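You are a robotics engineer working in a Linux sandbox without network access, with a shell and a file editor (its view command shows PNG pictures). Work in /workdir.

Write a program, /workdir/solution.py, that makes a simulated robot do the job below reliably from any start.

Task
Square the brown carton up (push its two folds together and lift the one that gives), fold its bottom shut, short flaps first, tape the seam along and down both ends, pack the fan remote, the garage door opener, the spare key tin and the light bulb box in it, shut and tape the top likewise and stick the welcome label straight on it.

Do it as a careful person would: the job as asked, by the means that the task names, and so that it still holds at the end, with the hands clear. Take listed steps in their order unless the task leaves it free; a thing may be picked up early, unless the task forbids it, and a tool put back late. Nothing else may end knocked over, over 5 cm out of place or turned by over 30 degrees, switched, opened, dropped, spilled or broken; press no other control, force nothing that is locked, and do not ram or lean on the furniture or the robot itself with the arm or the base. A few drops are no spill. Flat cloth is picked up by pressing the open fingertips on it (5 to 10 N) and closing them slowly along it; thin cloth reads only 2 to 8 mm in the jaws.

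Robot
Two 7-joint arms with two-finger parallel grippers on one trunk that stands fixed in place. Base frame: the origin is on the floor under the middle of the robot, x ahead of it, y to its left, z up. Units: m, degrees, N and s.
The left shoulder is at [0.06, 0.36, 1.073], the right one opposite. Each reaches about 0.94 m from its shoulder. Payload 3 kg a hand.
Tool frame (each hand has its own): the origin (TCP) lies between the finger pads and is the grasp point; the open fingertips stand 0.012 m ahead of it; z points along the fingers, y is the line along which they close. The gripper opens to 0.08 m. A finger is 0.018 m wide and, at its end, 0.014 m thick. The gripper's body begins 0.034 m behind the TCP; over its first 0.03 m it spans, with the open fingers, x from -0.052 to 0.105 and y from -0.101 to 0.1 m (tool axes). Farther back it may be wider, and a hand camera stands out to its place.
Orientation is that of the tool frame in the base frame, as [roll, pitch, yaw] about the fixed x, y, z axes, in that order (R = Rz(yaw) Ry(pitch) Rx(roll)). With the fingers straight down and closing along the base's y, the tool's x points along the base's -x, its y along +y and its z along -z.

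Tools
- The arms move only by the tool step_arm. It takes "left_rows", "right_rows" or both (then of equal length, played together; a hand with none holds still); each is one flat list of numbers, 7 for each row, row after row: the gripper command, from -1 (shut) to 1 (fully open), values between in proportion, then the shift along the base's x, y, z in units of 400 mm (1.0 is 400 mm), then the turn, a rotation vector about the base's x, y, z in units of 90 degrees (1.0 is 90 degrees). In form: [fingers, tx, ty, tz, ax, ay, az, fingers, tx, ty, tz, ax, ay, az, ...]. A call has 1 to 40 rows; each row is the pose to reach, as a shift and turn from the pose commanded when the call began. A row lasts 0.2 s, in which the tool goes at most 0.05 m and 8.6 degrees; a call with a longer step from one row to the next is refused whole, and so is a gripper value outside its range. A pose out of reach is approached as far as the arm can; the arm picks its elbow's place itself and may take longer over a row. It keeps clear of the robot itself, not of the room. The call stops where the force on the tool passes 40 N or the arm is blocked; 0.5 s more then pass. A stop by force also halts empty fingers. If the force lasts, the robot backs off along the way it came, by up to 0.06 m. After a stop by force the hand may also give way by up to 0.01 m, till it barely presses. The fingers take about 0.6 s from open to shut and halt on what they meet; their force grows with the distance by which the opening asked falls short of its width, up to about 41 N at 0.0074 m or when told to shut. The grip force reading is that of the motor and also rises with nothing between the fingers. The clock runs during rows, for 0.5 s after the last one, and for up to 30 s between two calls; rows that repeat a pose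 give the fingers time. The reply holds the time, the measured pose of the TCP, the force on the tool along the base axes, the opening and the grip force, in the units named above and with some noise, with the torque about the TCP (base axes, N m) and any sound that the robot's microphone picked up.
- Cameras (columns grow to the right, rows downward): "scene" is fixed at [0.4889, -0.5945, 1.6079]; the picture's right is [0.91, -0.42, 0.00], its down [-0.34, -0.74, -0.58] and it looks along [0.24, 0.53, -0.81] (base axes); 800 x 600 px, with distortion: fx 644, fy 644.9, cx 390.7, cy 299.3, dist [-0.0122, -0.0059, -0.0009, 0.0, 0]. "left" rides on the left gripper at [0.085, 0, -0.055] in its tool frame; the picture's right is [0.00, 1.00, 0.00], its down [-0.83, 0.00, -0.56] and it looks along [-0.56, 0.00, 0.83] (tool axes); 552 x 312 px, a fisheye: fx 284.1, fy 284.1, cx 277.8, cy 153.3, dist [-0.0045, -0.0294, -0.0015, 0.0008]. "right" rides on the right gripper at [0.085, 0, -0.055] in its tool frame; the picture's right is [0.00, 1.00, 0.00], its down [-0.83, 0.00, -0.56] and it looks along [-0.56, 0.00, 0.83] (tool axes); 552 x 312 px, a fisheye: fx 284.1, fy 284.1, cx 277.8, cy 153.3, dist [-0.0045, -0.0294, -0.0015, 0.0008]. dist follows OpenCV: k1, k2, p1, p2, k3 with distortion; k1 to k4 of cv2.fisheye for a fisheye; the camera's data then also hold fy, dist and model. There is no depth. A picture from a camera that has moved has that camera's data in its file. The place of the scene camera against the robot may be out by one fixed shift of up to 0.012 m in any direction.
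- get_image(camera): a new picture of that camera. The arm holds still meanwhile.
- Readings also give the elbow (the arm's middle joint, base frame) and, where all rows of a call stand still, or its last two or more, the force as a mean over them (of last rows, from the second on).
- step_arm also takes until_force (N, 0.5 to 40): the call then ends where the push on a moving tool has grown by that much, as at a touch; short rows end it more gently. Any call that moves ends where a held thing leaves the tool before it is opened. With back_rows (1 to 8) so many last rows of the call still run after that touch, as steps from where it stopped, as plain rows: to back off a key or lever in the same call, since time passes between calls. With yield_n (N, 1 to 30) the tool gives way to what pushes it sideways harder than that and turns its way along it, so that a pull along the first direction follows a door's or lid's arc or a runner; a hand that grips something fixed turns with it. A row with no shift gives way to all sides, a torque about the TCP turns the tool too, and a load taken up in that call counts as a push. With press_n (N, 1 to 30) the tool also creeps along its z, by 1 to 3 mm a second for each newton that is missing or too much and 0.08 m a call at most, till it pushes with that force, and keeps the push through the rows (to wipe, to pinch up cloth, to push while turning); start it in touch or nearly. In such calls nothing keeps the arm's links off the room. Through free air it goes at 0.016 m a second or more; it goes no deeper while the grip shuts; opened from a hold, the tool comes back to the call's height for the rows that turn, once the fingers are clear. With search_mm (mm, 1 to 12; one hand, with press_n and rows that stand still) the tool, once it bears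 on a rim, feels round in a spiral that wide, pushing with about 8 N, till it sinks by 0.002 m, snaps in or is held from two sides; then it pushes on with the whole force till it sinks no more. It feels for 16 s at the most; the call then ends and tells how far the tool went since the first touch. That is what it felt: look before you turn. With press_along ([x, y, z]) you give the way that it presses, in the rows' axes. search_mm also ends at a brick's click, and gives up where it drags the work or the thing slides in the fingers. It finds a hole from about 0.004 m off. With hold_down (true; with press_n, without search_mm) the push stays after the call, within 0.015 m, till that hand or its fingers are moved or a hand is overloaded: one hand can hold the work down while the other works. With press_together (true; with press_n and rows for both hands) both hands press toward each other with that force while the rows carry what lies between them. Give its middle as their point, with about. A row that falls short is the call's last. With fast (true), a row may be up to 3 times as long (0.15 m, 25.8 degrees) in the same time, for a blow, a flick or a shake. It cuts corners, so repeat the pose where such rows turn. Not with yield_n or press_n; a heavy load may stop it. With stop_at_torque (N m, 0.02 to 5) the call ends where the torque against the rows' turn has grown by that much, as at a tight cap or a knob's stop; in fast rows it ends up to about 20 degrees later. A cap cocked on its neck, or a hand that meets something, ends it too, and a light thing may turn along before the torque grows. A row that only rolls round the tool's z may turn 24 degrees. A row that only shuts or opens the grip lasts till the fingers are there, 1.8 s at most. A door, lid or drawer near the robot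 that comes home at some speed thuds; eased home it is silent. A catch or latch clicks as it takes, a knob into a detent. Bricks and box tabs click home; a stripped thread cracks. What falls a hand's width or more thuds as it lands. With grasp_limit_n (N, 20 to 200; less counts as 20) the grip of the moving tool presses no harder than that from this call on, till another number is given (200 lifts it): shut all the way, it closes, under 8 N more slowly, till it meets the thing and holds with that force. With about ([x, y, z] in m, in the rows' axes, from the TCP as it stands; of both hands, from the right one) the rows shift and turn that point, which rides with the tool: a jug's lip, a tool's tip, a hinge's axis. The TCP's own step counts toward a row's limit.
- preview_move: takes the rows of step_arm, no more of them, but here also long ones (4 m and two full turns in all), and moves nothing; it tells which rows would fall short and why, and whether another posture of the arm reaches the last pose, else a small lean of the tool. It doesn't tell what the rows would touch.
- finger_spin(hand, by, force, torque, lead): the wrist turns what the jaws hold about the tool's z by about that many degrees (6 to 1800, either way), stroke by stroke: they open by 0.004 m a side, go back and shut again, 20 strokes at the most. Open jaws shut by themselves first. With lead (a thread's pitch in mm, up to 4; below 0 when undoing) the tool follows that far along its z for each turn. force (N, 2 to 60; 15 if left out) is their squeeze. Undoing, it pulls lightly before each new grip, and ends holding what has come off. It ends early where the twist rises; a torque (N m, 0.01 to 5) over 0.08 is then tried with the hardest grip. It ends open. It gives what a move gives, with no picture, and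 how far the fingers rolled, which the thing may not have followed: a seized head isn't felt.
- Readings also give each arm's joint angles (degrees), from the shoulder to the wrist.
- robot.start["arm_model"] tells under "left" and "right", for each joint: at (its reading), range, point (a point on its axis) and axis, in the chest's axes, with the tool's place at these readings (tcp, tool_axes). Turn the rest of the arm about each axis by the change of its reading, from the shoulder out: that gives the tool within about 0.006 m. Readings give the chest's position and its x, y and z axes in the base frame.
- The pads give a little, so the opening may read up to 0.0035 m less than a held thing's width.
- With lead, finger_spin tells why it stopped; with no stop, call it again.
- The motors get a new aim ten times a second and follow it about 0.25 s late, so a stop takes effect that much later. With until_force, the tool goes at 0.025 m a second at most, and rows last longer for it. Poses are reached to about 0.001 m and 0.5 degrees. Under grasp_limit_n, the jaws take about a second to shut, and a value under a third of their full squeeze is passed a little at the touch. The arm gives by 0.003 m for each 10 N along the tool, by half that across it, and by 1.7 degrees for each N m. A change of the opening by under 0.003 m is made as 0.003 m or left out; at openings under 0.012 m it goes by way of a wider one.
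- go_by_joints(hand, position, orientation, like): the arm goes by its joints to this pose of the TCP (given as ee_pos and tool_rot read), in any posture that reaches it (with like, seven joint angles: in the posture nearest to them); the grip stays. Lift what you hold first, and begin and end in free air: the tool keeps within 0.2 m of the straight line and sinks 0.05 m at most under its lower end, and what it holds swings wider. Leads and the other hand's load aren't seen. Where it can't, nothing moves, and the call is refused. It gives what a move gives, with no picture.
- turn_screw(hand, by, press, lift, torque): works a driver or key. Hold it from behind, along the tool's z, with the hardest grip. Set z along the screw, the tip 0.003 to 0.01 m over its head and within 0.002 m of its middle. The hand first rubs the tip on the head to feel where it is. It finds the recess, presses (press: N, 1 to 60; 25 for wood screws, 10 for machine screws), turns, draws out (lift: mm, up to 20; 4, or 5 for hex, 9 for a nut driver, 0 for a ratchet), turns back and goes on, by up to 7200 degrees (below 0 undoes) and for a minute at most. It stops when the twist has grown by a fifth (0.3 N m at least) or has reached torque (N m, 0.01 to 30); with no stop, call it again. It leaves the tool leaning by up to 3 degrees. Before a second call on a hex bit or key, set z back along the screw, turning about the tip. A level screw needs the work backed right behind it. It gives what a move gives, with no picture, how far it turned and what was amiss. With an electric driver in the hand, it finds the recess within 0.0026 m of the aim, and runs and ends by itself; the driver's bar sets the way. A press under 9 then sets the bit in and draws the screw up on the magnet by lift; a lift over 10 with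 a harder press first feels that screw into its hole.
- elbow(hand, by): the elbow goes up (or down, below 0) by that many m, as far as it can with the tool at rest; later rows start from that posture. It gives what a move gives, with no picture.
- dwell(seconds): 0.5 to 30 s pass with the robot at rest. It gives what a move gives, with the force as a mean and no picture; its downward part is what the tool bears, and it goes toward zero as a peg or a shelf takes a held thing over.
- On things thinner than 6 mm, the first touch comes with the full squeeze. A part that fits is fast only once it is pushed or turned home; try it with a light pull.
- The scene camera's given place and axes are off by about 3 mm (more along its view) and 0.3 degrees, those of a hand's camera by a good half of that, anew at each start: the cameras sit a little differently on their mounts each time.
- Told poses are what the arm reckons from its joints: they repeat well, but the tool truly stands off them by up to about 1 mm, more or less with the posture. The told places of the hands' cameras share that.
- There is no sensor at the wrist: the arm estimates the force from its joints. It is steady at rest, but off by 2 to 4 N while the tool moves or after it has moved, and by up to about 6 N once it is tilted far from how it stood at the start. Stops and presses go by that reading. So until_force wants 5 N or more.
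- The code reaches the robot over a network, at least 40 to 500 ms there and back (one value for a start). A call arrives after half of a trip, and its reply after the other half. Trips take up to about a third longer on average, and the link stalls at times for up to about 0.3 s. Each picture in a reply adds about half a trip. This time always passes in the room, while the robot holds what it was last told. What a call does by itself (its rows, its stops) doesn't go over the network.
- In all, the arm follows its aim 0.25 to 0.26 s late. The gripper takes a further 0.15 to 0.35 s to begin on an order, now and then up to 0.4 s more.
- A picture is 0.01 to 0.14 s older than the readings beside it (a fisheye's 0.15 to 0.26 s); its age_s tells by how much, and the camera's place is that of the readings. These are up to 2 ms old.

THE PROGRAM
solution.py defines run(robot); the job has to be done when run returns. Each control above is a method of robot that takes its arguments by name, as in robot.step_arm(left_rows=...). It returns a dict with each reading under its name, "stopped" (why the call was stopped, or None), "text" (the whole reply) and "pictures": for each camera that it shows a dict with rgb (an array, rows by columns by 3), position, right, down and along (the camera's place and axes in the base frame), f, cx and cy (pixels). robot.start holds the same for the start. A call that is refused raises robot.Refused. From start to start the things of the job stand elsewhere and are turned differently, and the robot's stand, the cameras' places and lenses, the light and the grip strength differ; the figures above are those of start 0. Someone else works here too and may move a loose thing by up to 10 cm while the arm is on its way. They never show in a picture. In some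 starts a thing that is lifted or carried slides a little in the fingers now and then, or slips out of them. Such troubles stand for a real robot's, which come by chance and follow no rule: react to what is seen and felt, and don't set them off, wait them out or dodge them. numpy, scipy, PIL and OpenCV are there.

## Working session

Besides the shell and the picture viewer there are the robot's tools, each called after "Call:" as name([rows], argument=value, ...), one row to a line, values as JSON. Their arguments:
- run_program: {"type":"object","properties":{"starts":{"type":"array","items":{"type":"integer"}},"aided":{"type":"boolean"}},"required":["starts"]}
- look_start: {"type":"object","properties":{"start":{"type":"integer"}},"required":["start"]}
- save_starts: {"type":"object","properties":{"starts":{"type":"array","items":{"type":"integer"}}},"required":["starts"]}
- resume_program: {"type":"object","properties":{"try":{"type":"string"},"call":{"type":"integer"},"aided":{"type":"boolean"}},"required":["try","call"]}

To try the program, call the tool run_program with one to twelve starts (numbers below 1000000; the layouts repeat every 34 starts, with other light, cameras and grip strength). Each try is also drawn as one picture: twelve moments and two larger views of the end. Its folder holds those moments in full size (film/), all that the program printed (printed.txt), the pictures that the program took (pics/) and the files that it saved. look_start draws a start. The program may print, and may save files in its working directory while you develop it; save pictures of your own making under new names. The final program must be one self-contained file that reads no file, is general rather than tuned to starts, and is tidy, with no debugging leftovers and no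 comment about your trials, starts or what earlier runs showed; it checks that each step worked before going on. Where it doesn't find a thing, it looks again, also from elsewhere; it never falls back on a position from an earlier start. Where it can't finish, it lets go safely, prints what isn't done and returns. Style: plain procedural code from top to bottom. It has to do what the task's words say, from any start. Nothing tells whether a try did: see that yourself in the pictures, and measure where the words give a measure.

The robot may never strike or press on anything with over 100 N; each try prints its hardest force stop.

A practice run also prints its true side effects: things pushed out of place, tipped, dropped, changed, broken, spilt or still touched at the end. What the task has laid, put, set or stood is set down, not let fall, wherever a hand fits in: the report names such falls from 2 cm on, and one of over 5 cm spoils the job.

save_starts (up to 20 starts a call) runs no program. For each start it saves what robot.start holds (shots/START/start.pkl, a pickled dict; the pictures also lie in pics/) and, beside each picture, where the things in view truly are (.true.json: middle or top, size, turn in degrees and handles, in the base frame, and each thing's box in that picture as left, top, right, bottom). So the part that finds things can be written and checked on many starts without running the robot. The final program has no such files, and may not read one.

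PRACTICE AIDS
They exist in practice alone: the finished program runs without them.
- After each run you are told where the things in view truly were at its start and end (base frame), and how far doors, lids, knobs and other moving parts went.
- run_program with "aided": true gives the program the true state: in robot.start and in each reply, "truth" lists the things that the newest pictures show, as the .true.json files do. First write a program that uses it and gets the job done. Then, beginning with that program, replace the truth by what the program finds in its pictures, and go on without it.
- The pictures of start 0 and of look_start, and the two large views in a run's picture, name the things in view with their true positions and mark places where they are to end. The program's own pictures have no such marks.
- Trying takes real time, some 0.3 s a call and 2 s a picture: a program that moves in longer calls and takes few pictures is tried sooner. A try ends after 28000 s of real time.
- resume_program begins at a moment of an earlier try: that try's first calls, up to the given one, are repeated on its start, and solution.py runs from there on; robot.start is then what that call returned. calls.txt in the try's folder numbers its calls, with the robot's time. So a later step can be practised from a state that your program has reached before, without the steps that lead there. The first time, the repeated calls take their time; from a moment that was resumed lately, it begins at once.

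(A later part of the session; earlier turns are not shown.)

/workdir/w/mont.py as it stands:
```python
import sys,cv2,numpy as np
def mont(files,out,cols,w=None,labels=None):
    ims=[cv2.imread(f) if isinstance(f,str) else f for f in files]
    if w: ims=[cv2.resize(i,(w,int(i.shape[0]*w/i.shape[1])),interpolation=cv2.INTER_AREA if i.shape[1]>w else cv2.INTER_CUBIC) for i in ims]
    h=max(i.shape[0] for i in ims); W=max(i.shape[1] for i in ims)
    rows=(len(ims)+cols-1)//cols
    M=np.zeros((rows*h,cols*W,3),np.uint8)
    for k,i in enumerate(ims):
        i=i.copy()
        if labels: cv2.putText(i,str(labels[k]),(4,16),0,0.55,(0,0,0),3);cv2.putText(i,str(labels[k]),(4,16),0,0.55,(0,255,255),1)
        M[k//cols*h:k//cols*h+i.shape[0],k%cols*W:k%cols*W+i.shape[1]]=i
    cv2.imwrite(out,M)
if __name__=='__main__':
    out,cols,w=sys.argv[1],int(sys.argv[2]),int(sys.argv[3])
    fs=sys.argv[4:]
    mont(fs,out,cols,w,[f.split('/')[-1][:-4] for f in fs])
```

View /workdir/w/m1.png

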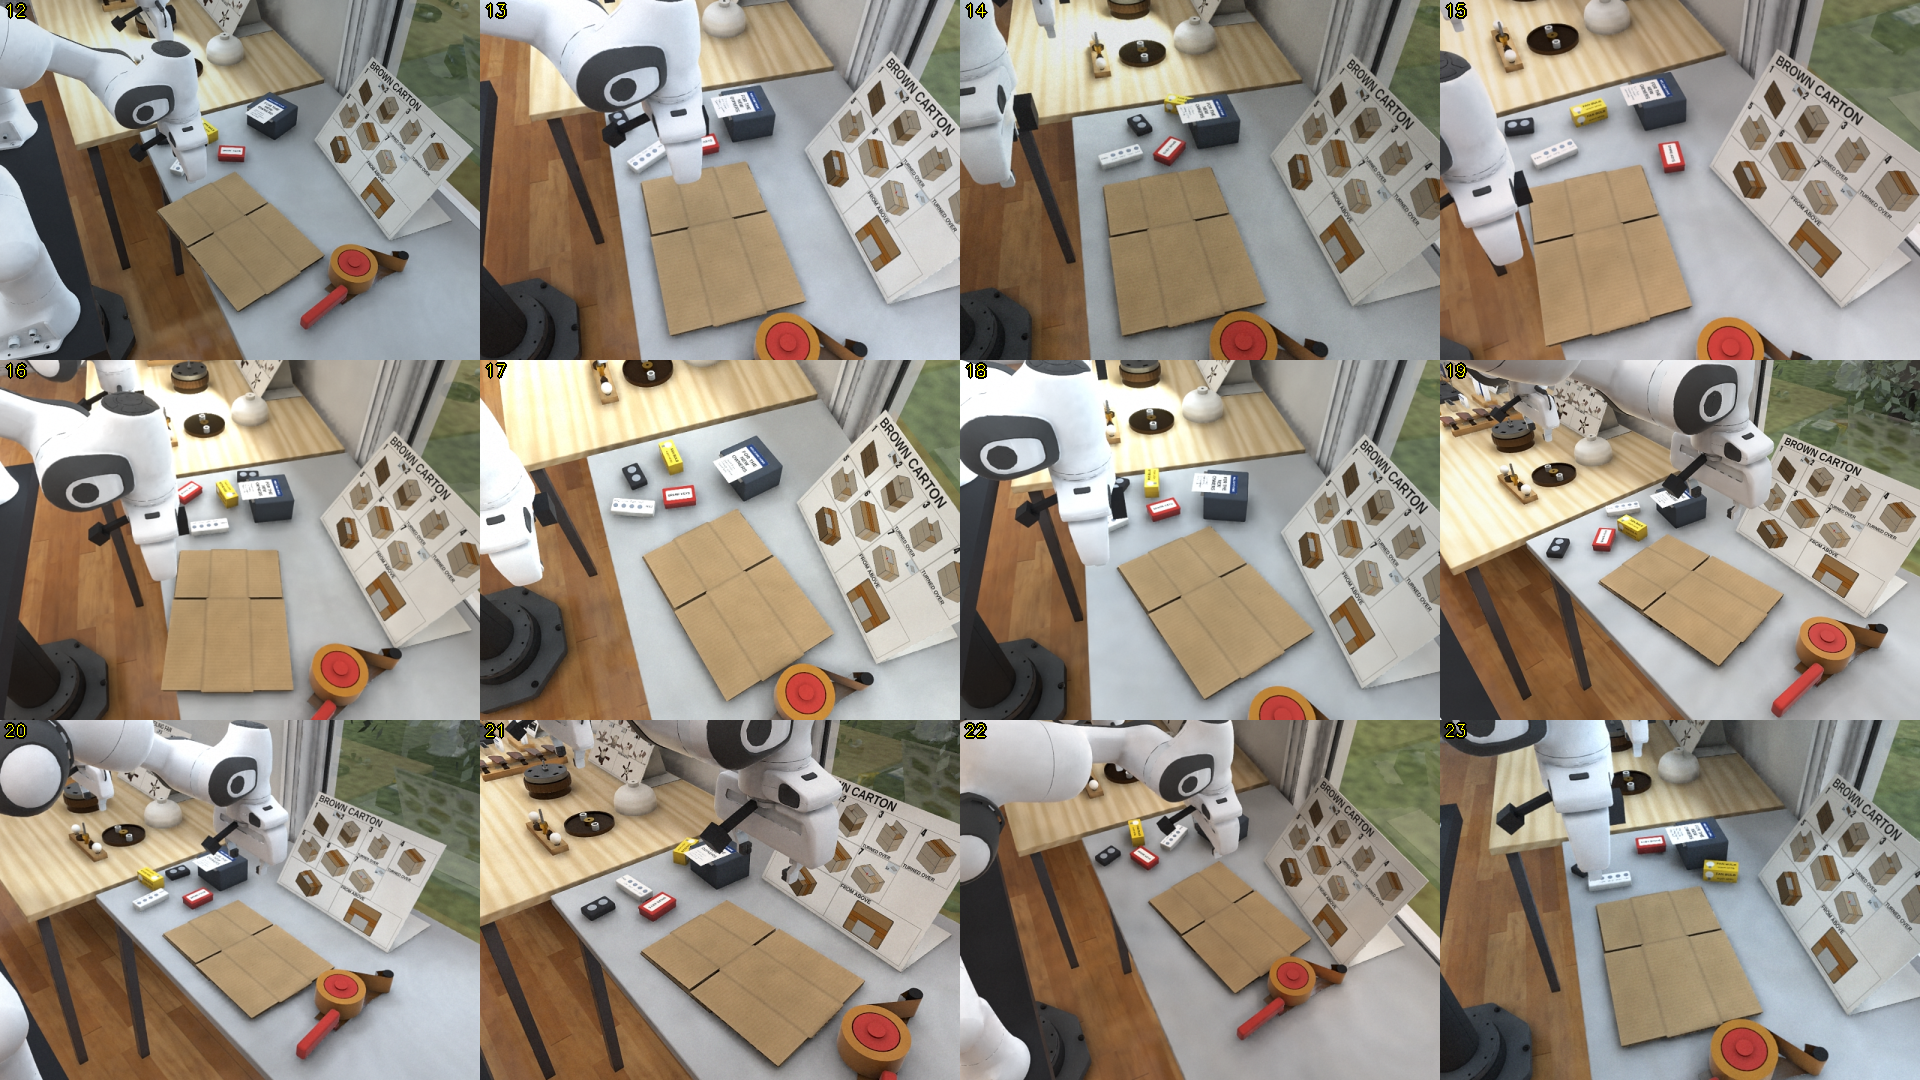

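View /workdir/w/m2.png

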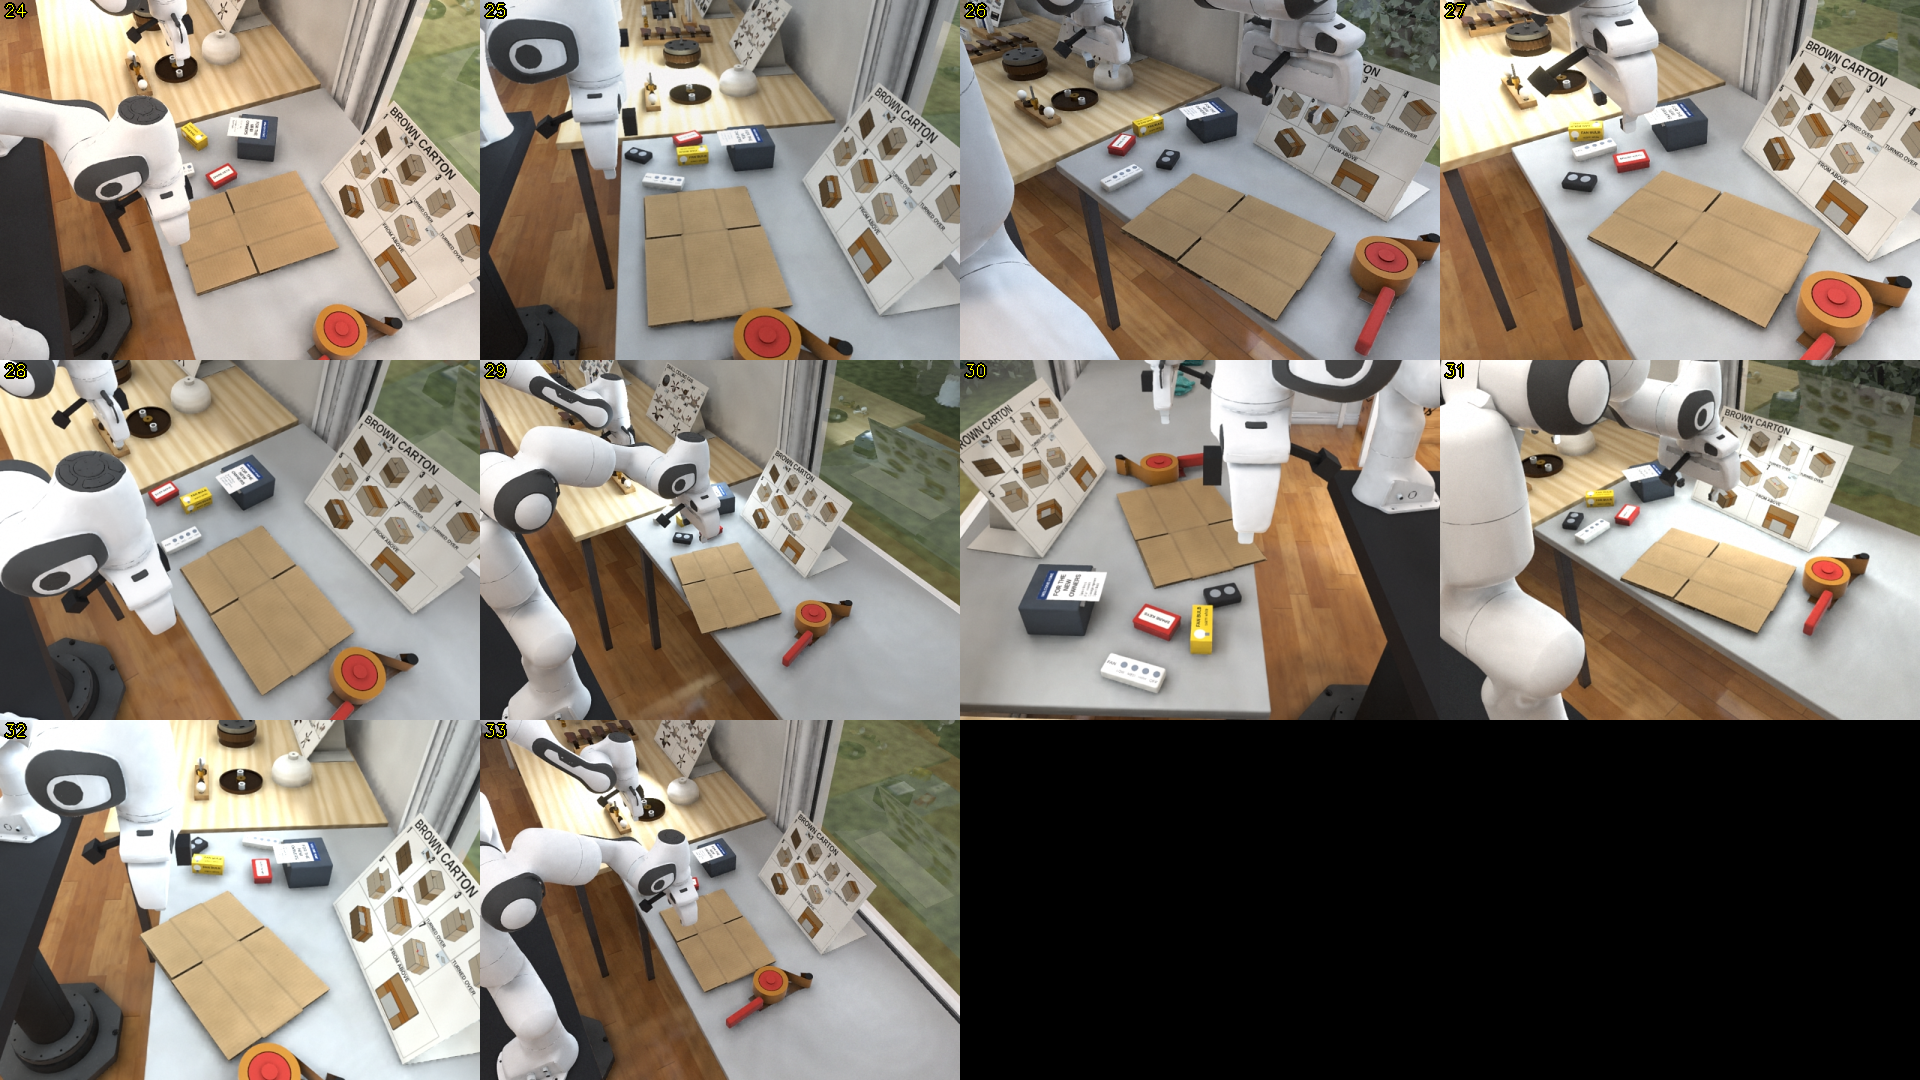

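```bash
cd /workdir; python3 -c "
import json,pickle,cv2,numpy as np
seen=set()
for s in range(34):
    for c in ['scene','left','right']:
        for t in json.load(open(f'shots/{s}/pics/000_{c}.true.json'))['things']:
            if t['name'] in('red tape gun','label feeder','brown carton front top flap','brown carton left top flap') and (t['name'],s>27) not in seen: seen.add((t['name'],s>27)); print(s,c,t)
im=cv2.imread('shots/21/pics/000_scene.png')
im=cv2.imread('shots/11/pics/000_scene.png')
cv2.imwrite('w/b.png',cv2.resize(im[30:380,450:800],None,fx=3.5,fy=3.5,interpolation=cv2.INTER_CUBIC))
"

```

```text
1 scene {'name': 'brown carton left top flap', 'centre': [0.702, -0.13, 0.748], 'handles': [[0.735, -0.13, 0.748]], 'moves': 'turns', 'axis': [0.0, 1.0, -0.03], 'pivot': [0.662, -0.13, 0.748], 'now': 0.0, 'shut_open': [90.0, 0.0], 'box': [332, 262, 457, 339]}
2 scene {'name': 'label feeder', 'centre': [0.699, -0.016, 0.777], 'size': [0.12, 0.118, 0.075], 'yaw': -89.0, 'tilt': 0, 'foot_top_z': [0.74, 0.815], 'box': [294, 145, 398, 256]}
3 scene {'name': 'brown carton front top flap', 'centre': [0.656, -0.229, 0.742], 'handles': [[0.687, -0.218, 0.742]], 'moves': 'turns', 'axis': [0.33, -0.94, 0.0], 'pivot': [0.618, -0.242, 0.742], 'now': 0.0, 'shut_open': [90.0, 0.0], 'box': [411, 303, 422, 339]}
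26 scene {'name': 'red tape gun', 'centre': [0.619, -0.513, 0.769], 'size': [0.307, 0.125, 0.058], 'yaw': 7.0, 'tilt': 0, 'foot_top_z': [0.74, 0.798], 'handles': [[0.528, -0.541, 0.769]], 'box': [649, 388, 802, 594]}
30 scene {'name': 'red tape gun', 'centre': [0.636, -0.454, 0.769], 'size': [0.307, 0.125, 0.058], 'yaw': 17.0, 'tilt': 0, 'foot_top_z': [0.74, 0.798], 'handles': [[0.552, -0.498, 0.769]], 'box': [258, 155, 405, 210]}
30 scene {'name': 'brown carton front top flap', 'centre': [0.642, -0.095, 0.742], 'handles': [[0.672, -0.083, 0.742]], 'moves': 'turns', 'axis': [0.37, -0.93, 0.0], 'pivot': [0.604, -0.11, 0.742], 'now': 0.0, 'shut_open': [90.0, 0.0], 'box': [284, 283, 384, 382]}
30 scene {'name': 'brown carton left top flap', 'centre': [0.627, -0.069, 0.748], 'handles': [[0.657, -0.057, 0.748]], 'moves': 'turns', 'axis': [-0.37, 0.93, -0.03], 'pivot': [0.589, -0.083, 0.748], 'now': 0.0, 'shut_open': [90.0, 0.0], 'box': [296, 290, 387, 379]}
```

View /workdir/w/b.png

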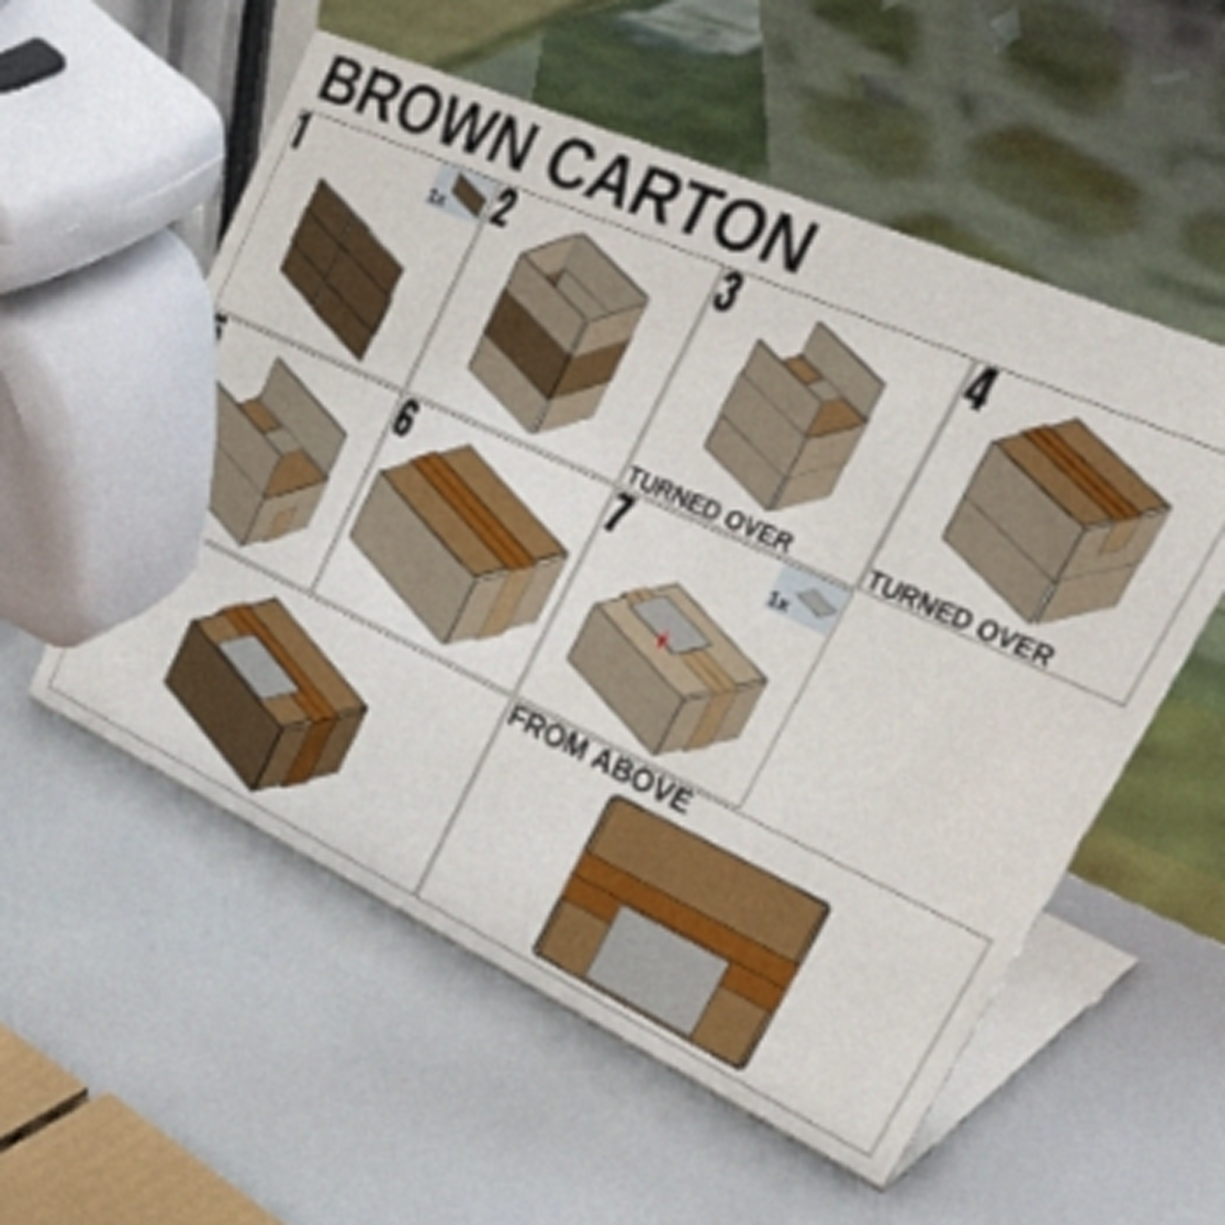

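```bash
cd /workdir; cat > w/lib0.py <<'E'
import math, time, json, pickle
import numpy as np, cv2
from scipy.spatial.transform import Rotation as Rot, Slerp
A=np.array
class S: pass
def unit(v):
    v=np.asarray(v,float); return v/np.linalg.norm(v)
def frame(z,x):
    z=unit(z); x=np.asarray(x,float); x=unit(x-z*(x@z)); return np.column_stack([x,np.cross(z,x),z])
def rot(ax,deg): return Rot.from_rotvec(unit(ax)*math.radians(deg)).as_matrix()
def Rz(d): return rot([0,0,1],d)
def Ry(d): return rot([0,1,0],d)
def Rx(d): return rot([1,0,0],d)
DOWN=frame([0,0,-1],[-1,0,0])
def init(robot):
    S.robot=robot; S.r=robot.start; S.cmd={}; S.g={}; S.n=0
    for h in('left','right'):
        S.cmd[h]=pose(h); S.g[h]=-1 if S.r[h+'_finger_force']>8 else min(1,S.r[h+'_grip_width']/0.04-1)
def pose(h,r=None):
    r=r or S.r
    return A(r[h+'_ee_pos'],float),Rot.from_euler('xyz',r[h+'_tool_rot'],degrees=True).as_matrix()
def show(tag=''):
    r=S.r
    print(tag,'t',r['clock'],'STOP '+str(r['stopped']) if r['stopped'] else '',*[f"| {h[0]} {r[h+'_ee_pos']} {r[h+'_tool_rot']} F{r[h+'_force']} w{r[h+'_grip_width']} g{r[h+'_finger_force']}" for h in('left','right')])
def path(left=None,right=None,step=0.04,turn=8.0,hold=0,**kw):
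    """each of left/right: list of (p,R,g) waypoints, same length"""
    W={h:w for h,w in(('left',left),('right',right)) if w is not None}
    n=len(next(iter(W.values())))
    seq={h:[] for h in W}; cur={h:(*S.cmd[h],S.g[h]) for h in W}
    for i in range(n):
        tg={}
        m=1
        for h in W:
            p,R,g=W[h][i]
            p=cur[h][0] if p is None else A(p,float); R=cur[h][1] if R is None else R; g=cur[h][2] if g is None else g
            tg[h]=(p,R,g)
            m=max(m,math.ceil(np.linalg.norm(p-cur[h][0])/step-1e-6),math.ceil(np.degrees(Rot.from_matrix(R@cur[h][1].T).magnitude())/turn-1e-6))
        for h in W:
            p,R,g=tg[h]; rv=Rot.from_matrix(R@cur[h][1].T).as_rotvec()
            for k in range(1,m+1):
                seq[h].append((cur[h][0]+(p-cur[h][0])*k/m,Rot.from_rotvec(rv*k/m).as_matrix()@cur[h][1],g))
            cur[h]=tg[h]
    for h in W: seq[h]+=[seq[h][-1]]*hold
    N=len(seq[h]); i=0
    while i<N:
        j=min(N,i+40)
        for h in W:
            for k in range(i,j):
                if Rot.from_matrix(seq[h][k][1]@S.cmd[h][1].T).magnitude()>2.9: j=k;break
        args={}
        for h in W:
            rows=[]
            for p,R,g in seq[h][i:j]:
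                rows+=[float(g),*((p-S.cmd[h][0])/0.4),*(Rot.from_matrix(R@S.cmd[h][1].T).as_rotvec()/(math.pi/2))]
            args[h+'_rows']=[float(v) for v in rows]
        S.r=S.robot.step_arm(**args,**kw); S.n+=1
        for h in W:
            S.g[h]=seq[h][j-1][2]
            p,R=pose(h)
            if S.r['stopped'] or any(k in kw for k in('press_n','yield_n')) or np.linalg.norm(p-seq[h][j-1][0])>0.015:
                S.cmd[h]=(p,R)
            else: S.cmd[h]=seq[h][j-1][:2]
        if S.r['stopped']:
            print('   stopped:',S.r['stopped']); return False
        i=j
    return True
def go(h,p=None,R=None,g=None,**kw): return path(**{h:[(p,R,g)]},**kw)
def joints(h,p,R,like=None):
    kw={} if like is None else dict(like=[float(v) for v in like])
    S.r=S.robot.go_by_joints(hand=h,position=[float(v) for v in p],orientation=[float(v) for v in Rot.from_matrix(R).as_euler('xyz',degrees=True)],**kw)
    S.cmd[h]=pose(h)
def pic(c,name=None):
    S.r=S.robot.get_image(camera=c); P=S.r['pictures'][c]
    if name:
        cv2.imwrite(name+'.png',P['rgb'][...,::-1]); pickle.dump(P,open(name+'.pkl','wb'))
    return P
def truth(r=None):
    t=(r or S.r).get('truth') or []
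    if isinstance(t,dict): t=t.get('things',t)
    return {x['name']:x for x in t}
def aim(h,eye,target,up):
    """tool pose that puts the camera at eye looking at target; picture's up toward up"""
    al=unit(A(target,float)-A(eye,float)); dn=-A(up,float); dn=unit(dn-al*(dn@al))
    C=np.column_stack([np.cross(dn,al),dn,al])
    Ct=np.column_stack([[0,1,0],unit([-0.827,0,-0.562]),unit([-0.562,0,0.827])])
    R=C@Ct.T
    return A(eye,float)-R@A([0.085,0,-0.055]),R
E
cat > w/e1.py <<'E'
def run(robot):
    init(robot)
    print(robot.start.get('truth'))
    print([m for m in dir(robot) if not m.startswith('_')])
    t=time.time()
    go('right',[0.55,-0.50,1.02],DOWN); show(); print(S.r['text']); print(S.r['pictures'].keys(), time.time()-t)
    pic('right','a1'); print(truth().get('red tape gun'))
    for k,(eye,tg,up) in enumerate([([0.62,-0.52,1.0],[0.64,-0.52,0.76],[-1,0,0]),([0.70,-0.50,0.93],[0.71,-0.50,0.76],[-1,0,0]),([0.66,-0.66,0.90],[0.68,-0.50,0.77],[0,-1,0]),([0.68,-0.36,0.90],[0.68,-0.50,0.77],[0,1,0])]):
        p,R=aim('right',eye,tg,up)
        p0,R0=S.cmd['right']
        go('right',p0+[0,0,0.08]); go('right',p+[0,0,0.08],R); go('right',p,R); show(); pic('right',f'b{k}'); print(truth().get('red tape gun'))
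    go('right',p+[0,0,0.15])
    p,R=aim('left',[0.66,0.08,0.95],[0.76,0.08,0.8],[-1,0,0])
    go('left',p,R); pic('left','c0'); print(truth())
    pic('scene','s0')
E
cat w/lib0.py w/e1.py > solution.py
```

```text
(no output)
```

Call:
run_program(starts=[1], aided=true)

```text
start 1: the program ran to its end; ended at 30 s after 23 calls; force stops 0; side effects: none; picture: runs/004_start1/film.png
truly, at the start (base frame, m): brown carton middle [0.615, -0.16, 0.742], turned -90.0 degrees; fan remote middle [0.487, 0.071, 0.75], turned 138.0 degrees; brown carton inside top [0.57, -0.16, 0.823], turned -90.0 degrees; garage door opener middle [0.532, 0.177, 0.75], turned -49.0 degrees; spare key tin middle [0.65, 0.02, 0.752], turned 2.0 degrees; light bulb box middle [0.65, 0.159, 0.759], turned 104.0 degrees; welcome label middle [0.755, 0.08, 0.815], turned -90.0 degrees; brown carton left bottom flap middle [0.528, -0.13, 0.748], turned to 0.0 degrees (shut 90.0, open 0.0); globe bulb middle [0.53, 0.438, 0.772], turned -90.0 degrees; brown carton front bottom flap middle [0.524, -0.16, 0.742], turned to 0.0 degrees (shut 90.0, open 0.0); brown carton left wall middle [0.615, -0.13, 0.748], turned to 2.0 degrees (shut 90.0, open 0.0); brown carton back bottom flap middle [0.524, -0.32, 0.751], turned to 0.0 degrees (shut 90.0, open 0.0); brown carton back wall middle [0.615, -0.32, 0.751], turned to 178.0 degrees (shut 90.0, open 0.0); brown carton right bottom flap middle [0.528, -0.35, 0.745], turned to -0.0 degrees (shut 90.0, open 0.0); brown carton right wall middle [0.615, -0.35, 0.745], turned to 2.0 degrees (shut 90.0, open 0.0); brown carton left top flap middle [0.702, -0.13, 0.748], turned to 0.0 degrees (shut 90.0, open 0.0)
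truly, at the end (base frame, m): brown carton middle [0.615, -0.16, 0.742], turned -90.0 degrees; fan remote middle [0.487, 0.071, 0.75], turned 138.0 degrees; garage door opener middle [0.532, 0.177, 0.75], turned -49.0 degrees; spare key tin middle [0.65, 0.02, 0.752], turned 2.0 degrees; light bulb box middle [0.65, 0.159, 0.759], turned 104.0 degrees; welcome label middle [0.755, 0.08, 0.815], turned -90.0 degrees; label feeder middle [0.781, 0.08, 0.777], turned -90.0 degrees; red tape gun middle [0.639, -0.521, 0.769], turned 10.0 degrees; brown carton left top flap middle [0.702, -0.13, 0.748], turned to 0.0 degrees (shut 90.0, open 0.0); brown carton left wall middle [0.615, -0.13, 0.748], turned to 2.0 degrees (shut 90.0, open 0.0); brown carton front top flap middle [0.706, -0.16, 0.742], turned to 0.0 degrees (shut 90.0, open 0.0); brown carton back top flap middle [0.706, -0.32, 0.751], turned to 0.0 degrees (shut 90.0, open 0.0); brown carton back wall middle [0.615, -0.32, 0.751], turned to 178.0 degrees (shut 90.0, open 0.0); brown carton left bottom flap middle [0.528, -0.13, 0.748], turned to 0.0 degrees (shut 90.0, open 0.0); brown carton back bottom flap middle [0.524, -0.32, 0.751], turned to 0.0 degrees (shut 90.0, open 0.0); brown carton front bottom flap middle [0.524, -0.16, 0.742], turned to 0.0 degrees (shut 90.0, open 0.0)
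truly, parts that move: brown carton left bottom flap turns from 90 (shut) to 0 (open) degrees: 0 at the start, 0 to 0 on the way, 0 at the end; brown carton front bottom flap turns from 90 (shut) to 0 (open) degrees: 0 at the start, 0 to 0 on the way, 0 at the end; brown carton left wall turns from 90 (shut) to 0 (open) degrees: 2 at the start, 2 to 2 on the way, 2 at the end; brown carton back bottom flap turns from 90 (shut) to 0 (open) degrees: 0 at the start, 0 to 0 on the way, 0 at the end; brown carton back wall turns from 90 (shut) to 0 (open) degrees: 178 at the start, 178 to 178 on the way, 178 at the end; brown carton right bottom flap turns from 90 (shut) to 0 (open) degrees: -0 at the start, -0 to -0 on the way, -0 at the end; brown carton right wall turns from 90 (shut) to 0 (open) degrees: 2 at the start, 2 to 2 on the way, 2 at the end; brown carton left top flap turns from 90 (shut) to 0 (open) degrees: 0 at the start, 0 to 0 on the way, 0 at the end
': [0.74, 0.76]}, 'spare key tin': {'name': 'spare key tin', 'centre': [0.65, 0.02, 0.752], 'size': [0.08, 0.05, 0.024], 'yaw': 2.0, 'tilt': 0, 'foot_top_z': [0.74, 0.764]}, 'light bulb box': {'name': 'light bulb box', 'centre': [0.65, 0.159, 0.759], 'size': [0.085, 0.038, 0.038], 'yaw': 104.0, 'tilt': 0, 'foot_top_z': [0.74, 0.778]}, 'welcome label': {'name': 'welcome label', 'centre': [0.755, 0.08, 0.815], 'size': [0.076, 0.114, 0.0], 'yaw': -90.0, 'tilt': 0, 'foot_top_z': [0.814, 0.816]}, 'label feeder': {'name': 'label feeder', 'centre': [0.781, 0.08, 0.777], 'size': [0.12, 0.118, 0.075], 'yaw': -90.0, 'tilt': 0, 'foot_top_z': [0.74, 0.815]}, 'red tape gun': {'name': 'red tape gun', 'centre': [0.639, -0.521, 0.769], 'size': [0.307, 0.125, 0.058], 'yaw': 10.0, 'tilt': 0, 'foot_top_z': [0.74, 0.798], 'handles':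 [[0.55, -0.554, 0.769]]}, 'brown carton left top flap': {'name': 'brown carton left top flap', 'centre': [0.702, -0.13, 0.748], 'handles': [[0.735, -0.13, 0.748]], 'moves': 'turns', 'axis': [0.0, 1.0, -0.03], 'pivot': [0.662, -0.13, 0.748], 'now': 0.0, 'shut_open': [90.0, 0.0]}, 'brown carton left wall': {'name': 'brown carton left wall', 'centre': [0.615, -0.13, 0.748], 'moves': 'turns', 'axis': [-1.0, 0.0, 0.0], 'pivot': [0.615, -0.21, 0.749], 'now': 2.0, 'shut_open': [90.0, 0.0]}, 'brown carton front top flap': {'name': 'brown carton front top flap', 'centre': [0.706, -0.16, 0.742], 'handles': [[0.739, -0.16, 0.742]], 'moves': 'turns', 'axis': [0.0, -1.0, 0.0], 'pivot': [0.666, -0.16, 0.742], 'now': 0.0, 'shut_open': [90.0, 0.0]}, 'brown carton right top flap': {'name': 'brown carton right top flap', 'centre': [0.703, -0.35, 0.745], 'handles': [[0.735, -0.35, 0.745]], 'moves': 'turns', 'axis': [0.0, -1.0, 0.03], 'pivot': [0.662, -0.35, 0.745], 'now': -0.0, 'shut_open': [90.0, 0.0]}, 'brown carton right wall': {'name': 'brown carton right wall', 'centre': [0.615, -0.35, 0.745], 'moves': 'turns', 'axis': [-1.0, 0.0, 0.0], 'pivot': [0.615, -0.27, 0.743], 'now': 2.0, 'shut_open': [90.0, 0.0]}, 'brown carton back top flap': {'name': 'brown carton back top flap', 'centre': [0.706, -0.32, 0.751], 'handles': [[0.739, -0.32, 0.751]], 'moves': 'turns', 'axis': [0.0, 1.0, 0.0], 'pivot': [0.666, -0.32, 0.751], 'now': 0.0, 'shut_open': [90.0, 0.0]}, 'brown carton back wall': {'name': 'brown carton back wall', 'centre': [0.615, -0.32, 0.751], 'moves': 'turns', 'axis': [-1.0, 0.0, 0.0], 'pivot': [0.615, -0.43, 0.749], 'now': 178.0, 'shut_open': [90.0, 0.0]}}
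```

```bash
cd /workdir; ls runs/004_start1 runs/004_start1/*/ | head -80 | tr '\n' ' '; cut -c1-260 runs/004_start1/printed.txt | sed -n 2,40p; cat runs/004_start1/calls.txt | cut -c1-150 | head -5; python3 w/mont.py w/t.png 2 900 runs/004_start1/b?.png
```

```text
runs/004_start1: a1.pkl a1.png b0.pkl b0.png b1.pkl b1.png b2.pkl b2.png b3.pkl b3.png c0.pkl c0.png calls.txt film film.png pics printed.txt s0.pkl s0.png solution.py  runs/004_start1/film/: 00_0s.png 01_6s.png 02_6s.png 03_12s.png 04_17s.png 05_17s.png 06_24s.png 07_24s.png 08_29s.png 09_29s.png 10_29s.png 11_30s.png  runs/004_start1/pics/: 000_left.json 000_left.png 000_right.json 000_right.png 000_scene.json 000_scene.png 002_right.json 002_right.png 007_right.json 007_right.png 012_right.json 012_right.png 017_right.json 017_right.png 023_right.json 023_right.png 027_left.json 027_left.png 028_scene.json 028_scene.png ['Refused', 'start']
 t 2.9  | l [0.4843, 0.1853, 0.9931] [-180.0, 0.0, 180.0] F[0.1, -0.4, 0.5] w0.08 g0.0 | r [0.55, -0.4993, 1.0205] [-180.0, 0.0, -179.9] F[1.1, 1.0, -0.2] w0.08 g0.0
clock: 2.9
left_ee_pos: [0.4843, 0.1853, 0.9931]
left_tool_rot: [-180.0, 0.0, 180.0]
left_force: [0.1, -0.4, 0.5]
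left_moment: [0.05, 0.08, -0.07]
left_grip_width: 0.08
left_finger_force: 0.0
left_joint angles: [15.9, -9.1, 6.4, 141.4, 1.4, 47.7, 21.4]
left_elbow: [0.087, 0.343, 1.398]
right_ee_pos: [0.55, -0.4993, 1.0205]
right_tool_rot: [-180.0, 0.0, -179.9]
right_force: [1.1, 1.0, -0.2]
right_moment: [-0.2, 0.21, -0.03]
right_grip_width: 0.08
right_finger_force: 0.0
right_joint angles: [-3.0, -3.3, -12.7, 130.2, -0.9, 52.9, -15.3]
right_elbow: [0.1209, -0.3811, 1.393]
right joints allow a turn about the tool's z of: [130.0, -190.0]
chest position: [0.0001, -0.0, 1.0729]
chest axes: [[1.0, 0.0, -0.0001], [0.0, 1.0, 0.0001], [0.0001, -0.0001, 1.0]]
dict_keys([]) 0.8411049842834473
{'name': 'red tape gun', 'centre': [0.639, -0.521, 0.769], 'size': [0.307, 0.125, 0.058], 'yaw': 10.0, 'tilt': 0, 'foot_top_z': [0.74, 0.798], 'handles': [[0.55, -0.554, 0.769]]}
 t 8.2  | l [0.4842, 0.1853, 0.9931] [-180.0, 0.0, 180.0] F[1.8, 0.5, 0.3] w0.08 g0.1 | r [0.6669, -0.5199, 0.9108] [180.0, -29.6, 180.0] F[1.2, -0.3, 0.7] w0.08 g0.1
{'name': 'red tape gun', 'centre': [0.639, -0.521, 0.769], 'size': [0.307, 0.125, 0.058], 'yaw': 10.0, 'tilt': 0, 'foot_top_z': [0.74, 0.798], 'handles': [[0.55, -0.554, 0.769]]}
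 t 12.5  | l [0.4843, 0.1852, 0.9931] [-180.0, 0.0, 180.0] F[1.0, -0.2, -1.9] w0.08 g0.2 | r [0.7361, -0.5007, 0.8892] [179.8, -30.7, -179.9] F[1.6, -0.2, 0.4] w0.08 g0.1
{'name': 'red tape gun', 'centre': [0.639, -0.521, 0.769], 'size': [0.307, 0.125, 0.058], 'yaw': 10.0, 'tilt': 0, 'foot_top_z': [0.74, 0.798], 'handles': [[0.55, -0.554, 0.769]]}
 t 18.0  | l [0.484, 0.1855, 0.9932] [-180.0, 0.0, 180.0] F[0.7, -0.3, -1.0] w0.08 g0.1 | r [0.6643, -0.5633, 0.8706] [-170.8, 16.0, -87.4] F[-0.4, -0.1, -0.7] w0.08 g0.1
{'name': 'red tape gun', 'centre': [0.639, -0.521, 0.769], 'size': [0.307, 0.125, 0.058], 'yaw': 10.0, 'tilt': 0, 'foot_top_z': [0.74, 0.798], 'handles': [[0.55, -0.554, 0.769]]}
 t 25.6  | l [0.4842, 0.1855, 0.9931] [-180.0, 0.0, -179.9] F[0.8, 0.3, -0.1] w0.08 g0.1 | r [0.6771, -0.474, 0.9453] [-178.3, 10.9, 59.5] F[1.6, 0.3, 0.4] w0.08 g0.0
{'name': 'red tape gun', 'centre': [0.639, -0.521, 0.769], 'size': [0.307, 0.125, 0.058], 'yaw': 10.0, 'tilt': 0, 'foot_top_z': [0.74, 0.798], 'handles': [[0.55, -0.554, 0.769]]}
{'brown carton': {'name': 'brown carton', 'centre': [0.615, -0.16, 0.742], 'size': [0.22, 0.101, 0.004], 'yaw': -90.0, 'tilt': 0, 'foot_top_z': [0.74, 0.743]}, 'fan remote': {'name': 'fan remote', 'centre': [0.487, 0.071, 0.75], 'size': [0.105, 0.04, 0.02], 'y
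1 2.9 s step_arm
2 3.0 s get_image
3 4.1 s step_arm
4 6.4 s step_arm
5 8.2 s step_arm
```

View /workdir/w/t.png

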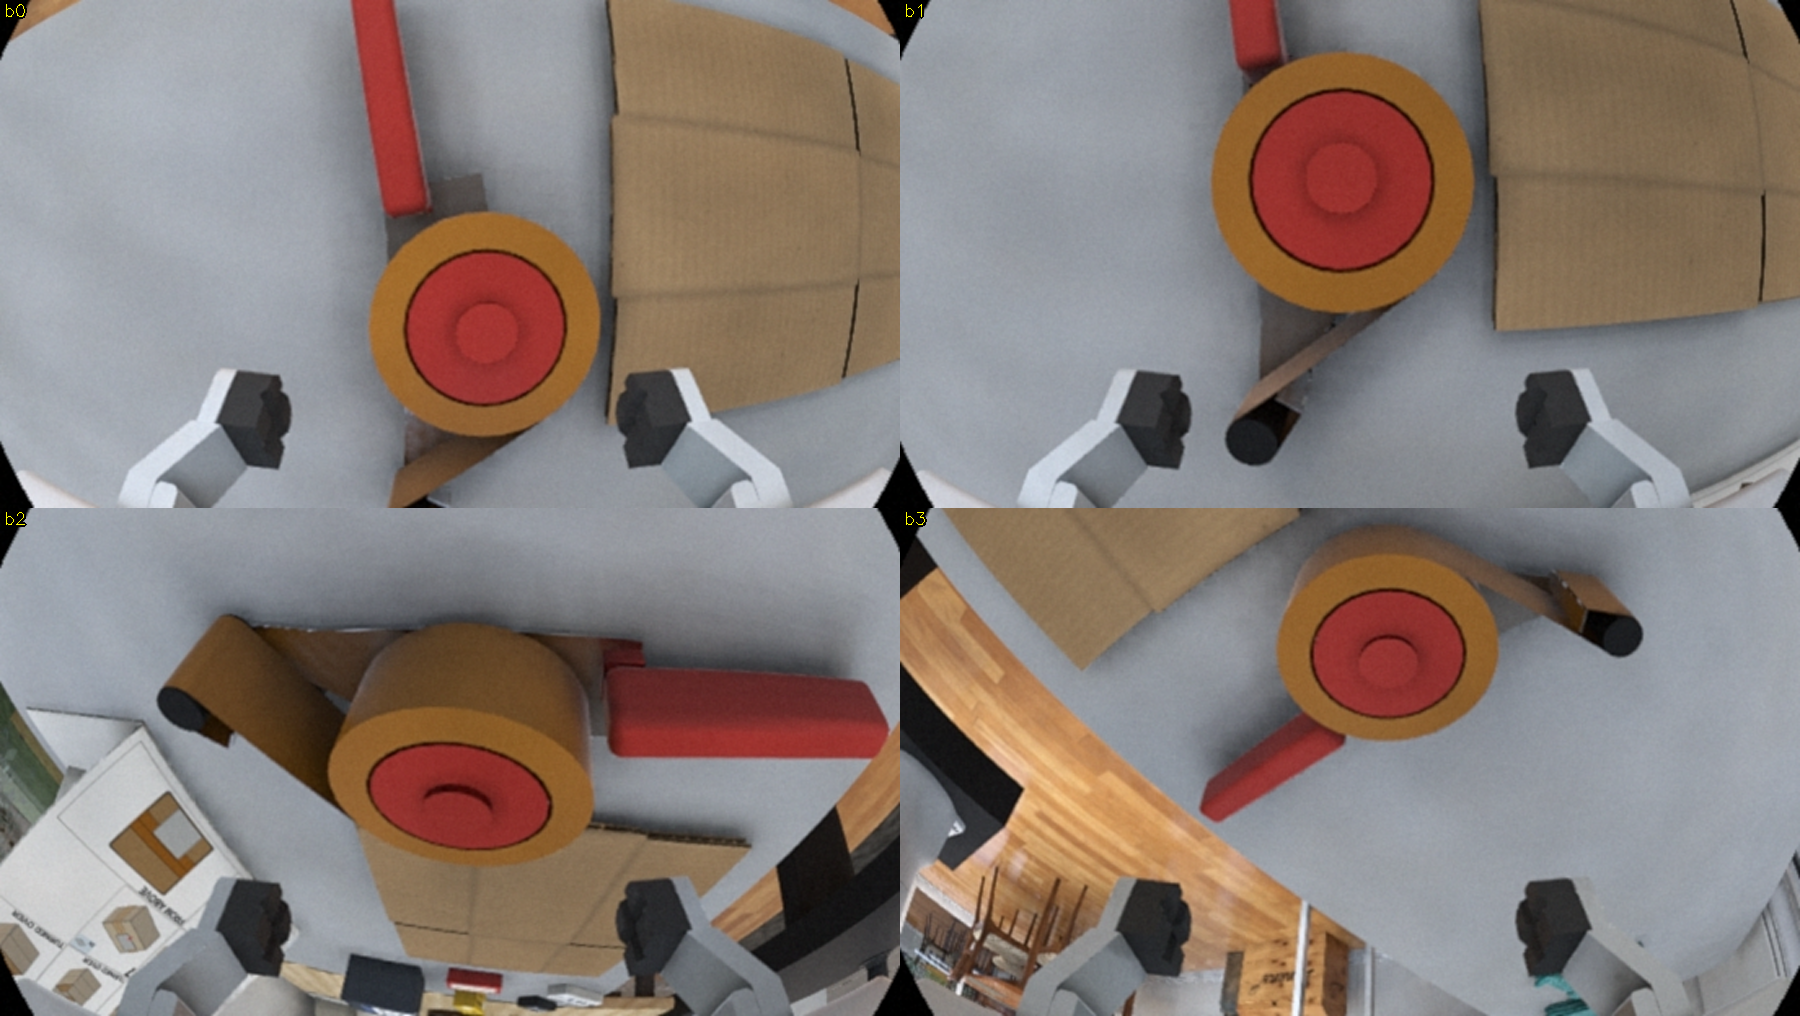

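```bash
cd /workdir; cat > w/e1.py <<'E'
def run(robot):
    init(robot)
    go('right',[0.55,-0.50,1.02],DOWN)
    N=A([0.775,-0.535,0.78])
    for k,(eye,up) in enumerate([([0,0.01,0.13],[-1,0,0]),([-0.03,0.09,0.10],[-1,0.7,0]),([-0.03,-0.08,0.10],[-1,-0.7,0]),([0.0,0.10,0.09],[0,1,0])]):
        p,R=aim('right',N+eye,N,up)
        p0,R0=S.cmd['right']
        go('right',p0+[0,0,0.08]); go('right',p+[0,0,0.08],R); go('right',p,R); show(); pic('right',f'b{k}')
    p0,R0=S.cmd['right']
    go('right',p0+[0,0,0.15])
    p,R=aim('left',[0.72,0.08,0.97],[0.75,0.08,0.8],[-1,0,0])
    go('left',p,R); pic('left','c0')
    p,R=aim('left',[0.60,0.08,0.87],[0.75,0.08,0.8],[0,0,1])
    go('left',p+[0,0,0.05],R); go('left',p,R); show();pic('left','c1')
E
cat w/lib0.py w/e1.py > solution.py
```

```text
(no output)
```

Call:
run_program(starts=[1])

```text
start 1: the program ran to its end; ended at 33 s after 24 calls; force stops 0; side effects: ho opener is still touched; picture: runs/005_start1/film.png
truly, at the start (base frame, m): brown carton middle [0.615, -0.16, 0.742], turned -90.0 degrees; fan remote middle [0.487, 0.071, 0.75], turned 138.0 degrees; brown carton inside top [0.57, -0.16, 0.823], turned -90.0 degrees; garage door opener middle [0.532, 0.177, 0.75], turned -49.0 degrees; spare key tin middle [0.65, 0.02, 0.752], turned 2.0 degrees; light bulb box middle [0.65, 0.159, 0.759], turned 104.0 degrees; welcome label middle [0.755, 0.08, 0.815], turned -90.0 degrees; brown carton left bottom flap middle [0.528, -0.13, 0.748], turned to 0.0 degrees (shut 90.0, open 0.0); globe bulb middle [0.53, 0.438, 0.772], turned -90.0 degrees; brown carton front bottom flap middle [0.524, -0.16, 0.742], turned to 0.0 degrees (shut 90.0, open 0.0); brown carton left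 wall middle [0.615, -0.13, 0.748], turned to 2.0 degrees (shut 90.0, open 0.0); brown carton back bottom flap middle [0.524, -0.32, 0.751], turned to 0.0 degrees (shut 90.0, open 0.0); brown carton back wall middle [0.615, -0.32, 0.751], turned to 178.0 degrees (shut 90.0, open 0.0); brown carton right bottom flap middle [0.528, -0.35, 0.745], turned to -0.0 degrees (shut 90.0, open 0.0); brown carton right wall middle [0.615, -0.35, 0.745], turned to 2.0 degrees (shut 90.0, open 0.0); brown carton left top flap middle [0.702, -0.13, 0.748], turned to 0.0 degrees (shut 90.0, open 0.0)
truly, at the end (base frame, m): fan remote middle [0.487, 0.071, 0.75], turned 138.0 degrees; brown carton inside top [0.57, -0.16, 0.823], turned -90.0 degrees; garage door opener middle [0.527, 0.162, 0.75], turned -48.0 degrees; spare key tin middle [0.65, 0.02, 0.752], turned 2.0 degrees; welcome label middle [0.755, 0.08, 0.815], turned -90.0 degrees; label feeder middle [0.781, 0.08, 0.777], turned -90.0 degrees; brown carton left top flap middle [0.702, -0.13, 0.748], turned to 0.0 degrees (shut 90.0, open 0.0); brown carton left wall middle [0.615, -0.13, 0.748], turned to 2.0 degrees (shut 90.0, open 0.0); red tape gun middle [0.639, -0.521, 0.769], turned 10.0 degrees; brown carton front top flap middle [0.706, -0.16, 0.742], turned to 0.0 degrees (shut 90.0, open 0.0); brown carton left bottom flap middle [0.528, -0.13, 0.748], turned to 0.0 degrees (shut 90.0, open 0.0); brown carton front bottom flap middle [0.524, -0.16, 0.742], turned to 0.0 degrees (shut 90.0, open 0.0); brown carton right top flap middle [0.703, -0.35, 0.745], turned to -0.0 degrees (shut 90.0, open 0.0); brown carton back top flap middle [0.706, -0.32, 0.751], turned to 0.0 degrees (shut 90.0, open 0.0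); brown carton right wall middle [0.615, -0.35, 0.745], turned to 2.0 degrees (shut 90.0, open 0.0); brown carton back wall middle [0.615, -0.32, 0.751], turned to 178.0 degrees (shut 90.0, open 0.0)
truly, parts that move: brown carton left bottom flap turns from 90 (shut) to 0 (open) degrees: 0 at the start, 0 to 0 on the way, 0 at the end; brown carton front bottom flap turns from 90 (shut) to 0 (open) degrees: 0 at the start, 0 to 0 on the way, 0 at the end; brown carton left wall turns from 90 (shut) to 0 (open) degrees: 2 at the start, 2 to 2 on the way, 2 at the end; brown carton back bottom flap turns from 90 (shut) to 0 (open) degrees: 0 at the start, 0 to 0 on the way, 0 at the end; brown carton back wall turns from 90 (shut) to 0 (open) degrees: 178 at the start, 178 to 178 on the way, 178 at the end; brown carton right bottom flap turns from 90 (shut) to 0 (open) degrees: -0 at the start, -0 to -0 on the way, -0 at the end; brown carton right wall turns from 90 (shut) to 0 (open) degrees: 2 at the start, 2 to 2 on the way, 2 at the end; brown carton left top flap turns from 90 (shut) to 0 (open) degrees: 0 at the start, 0 to 0 on the way, 0 at the end
 t 6.4  | l [0.4843, 0.1851, 0.9932] [-180.0, 0.0, 180.0] F[1.6, 0.6, 0.2] w0.08 g0.1 | r [0.7482, -0.524, 0.9448] [-176.5, -25.4, 178.4] F[0.9, 0.5, -0.9] w0.08 g0.1
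 t 10.4  | l [0.4843, 0.1852, 0.9932] [-180.0, 0.0, 180.0] F[-0.1, 0.9, 0.5] w0.08 g0.1 | r [0.7984, -0.515, 0.8323] [-150.3, -0.4, 144.5] F[0.5, 0.2, -0.4] w0.08 g0.1
 t 15.8  | l [0.4844, 0.1851, 0.9932] [-180.0, 0.0, 180.0] F[0.8, 0.9, -0.8] w0.08 g0.0 | r [0.7973, -0.5365, 0.8291] [169.7, -8.5, -164.4] F[1.2, 0.3, -0.6] w0.08 g0.1
 t 21.9  | l [0.484, 0.1853, 0.9932] [-180.0, 0.0, 180.0] F[0.5, 0.2, -0.1] w0.08 g0.0 | r [0.7731, -0.5208, 0.8393] [-171.8, 14.9, 68.4] F[-0.1, 0.0, 1.4] w0.08 g0.1
   stopped: stopped in row 2 (left hand): the arm was blocked (forearm on something outside); the commanded pose is now the measured one
   stopped: stopped in row 2 (left hand): the arm was blocked (forearm on something outside); the commanded pose is now the measured one
 t 33.2 STOP stopped in row 2 (left hand): the arm was blocked (forearm on something outside); the commanded pose is now the measured one | l [0.6733, 0.0797, 0.8576] [-12.7, -79.4, -170.8] F[-0.7, 2.3, 0.3] w0.08 g0.0 | r [0.7727, -0.5209, 0.9878] [-171.8, 14.9, 68.4] F[0.7, -0.5, 0.1] w0.08 g0.2
```

```bash
cd /workdir; python3 w/mont.py w/t.png 2 900 runs/005_start1/b?.png runs/005_start1/c?.png
```

```text
(no output)
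```

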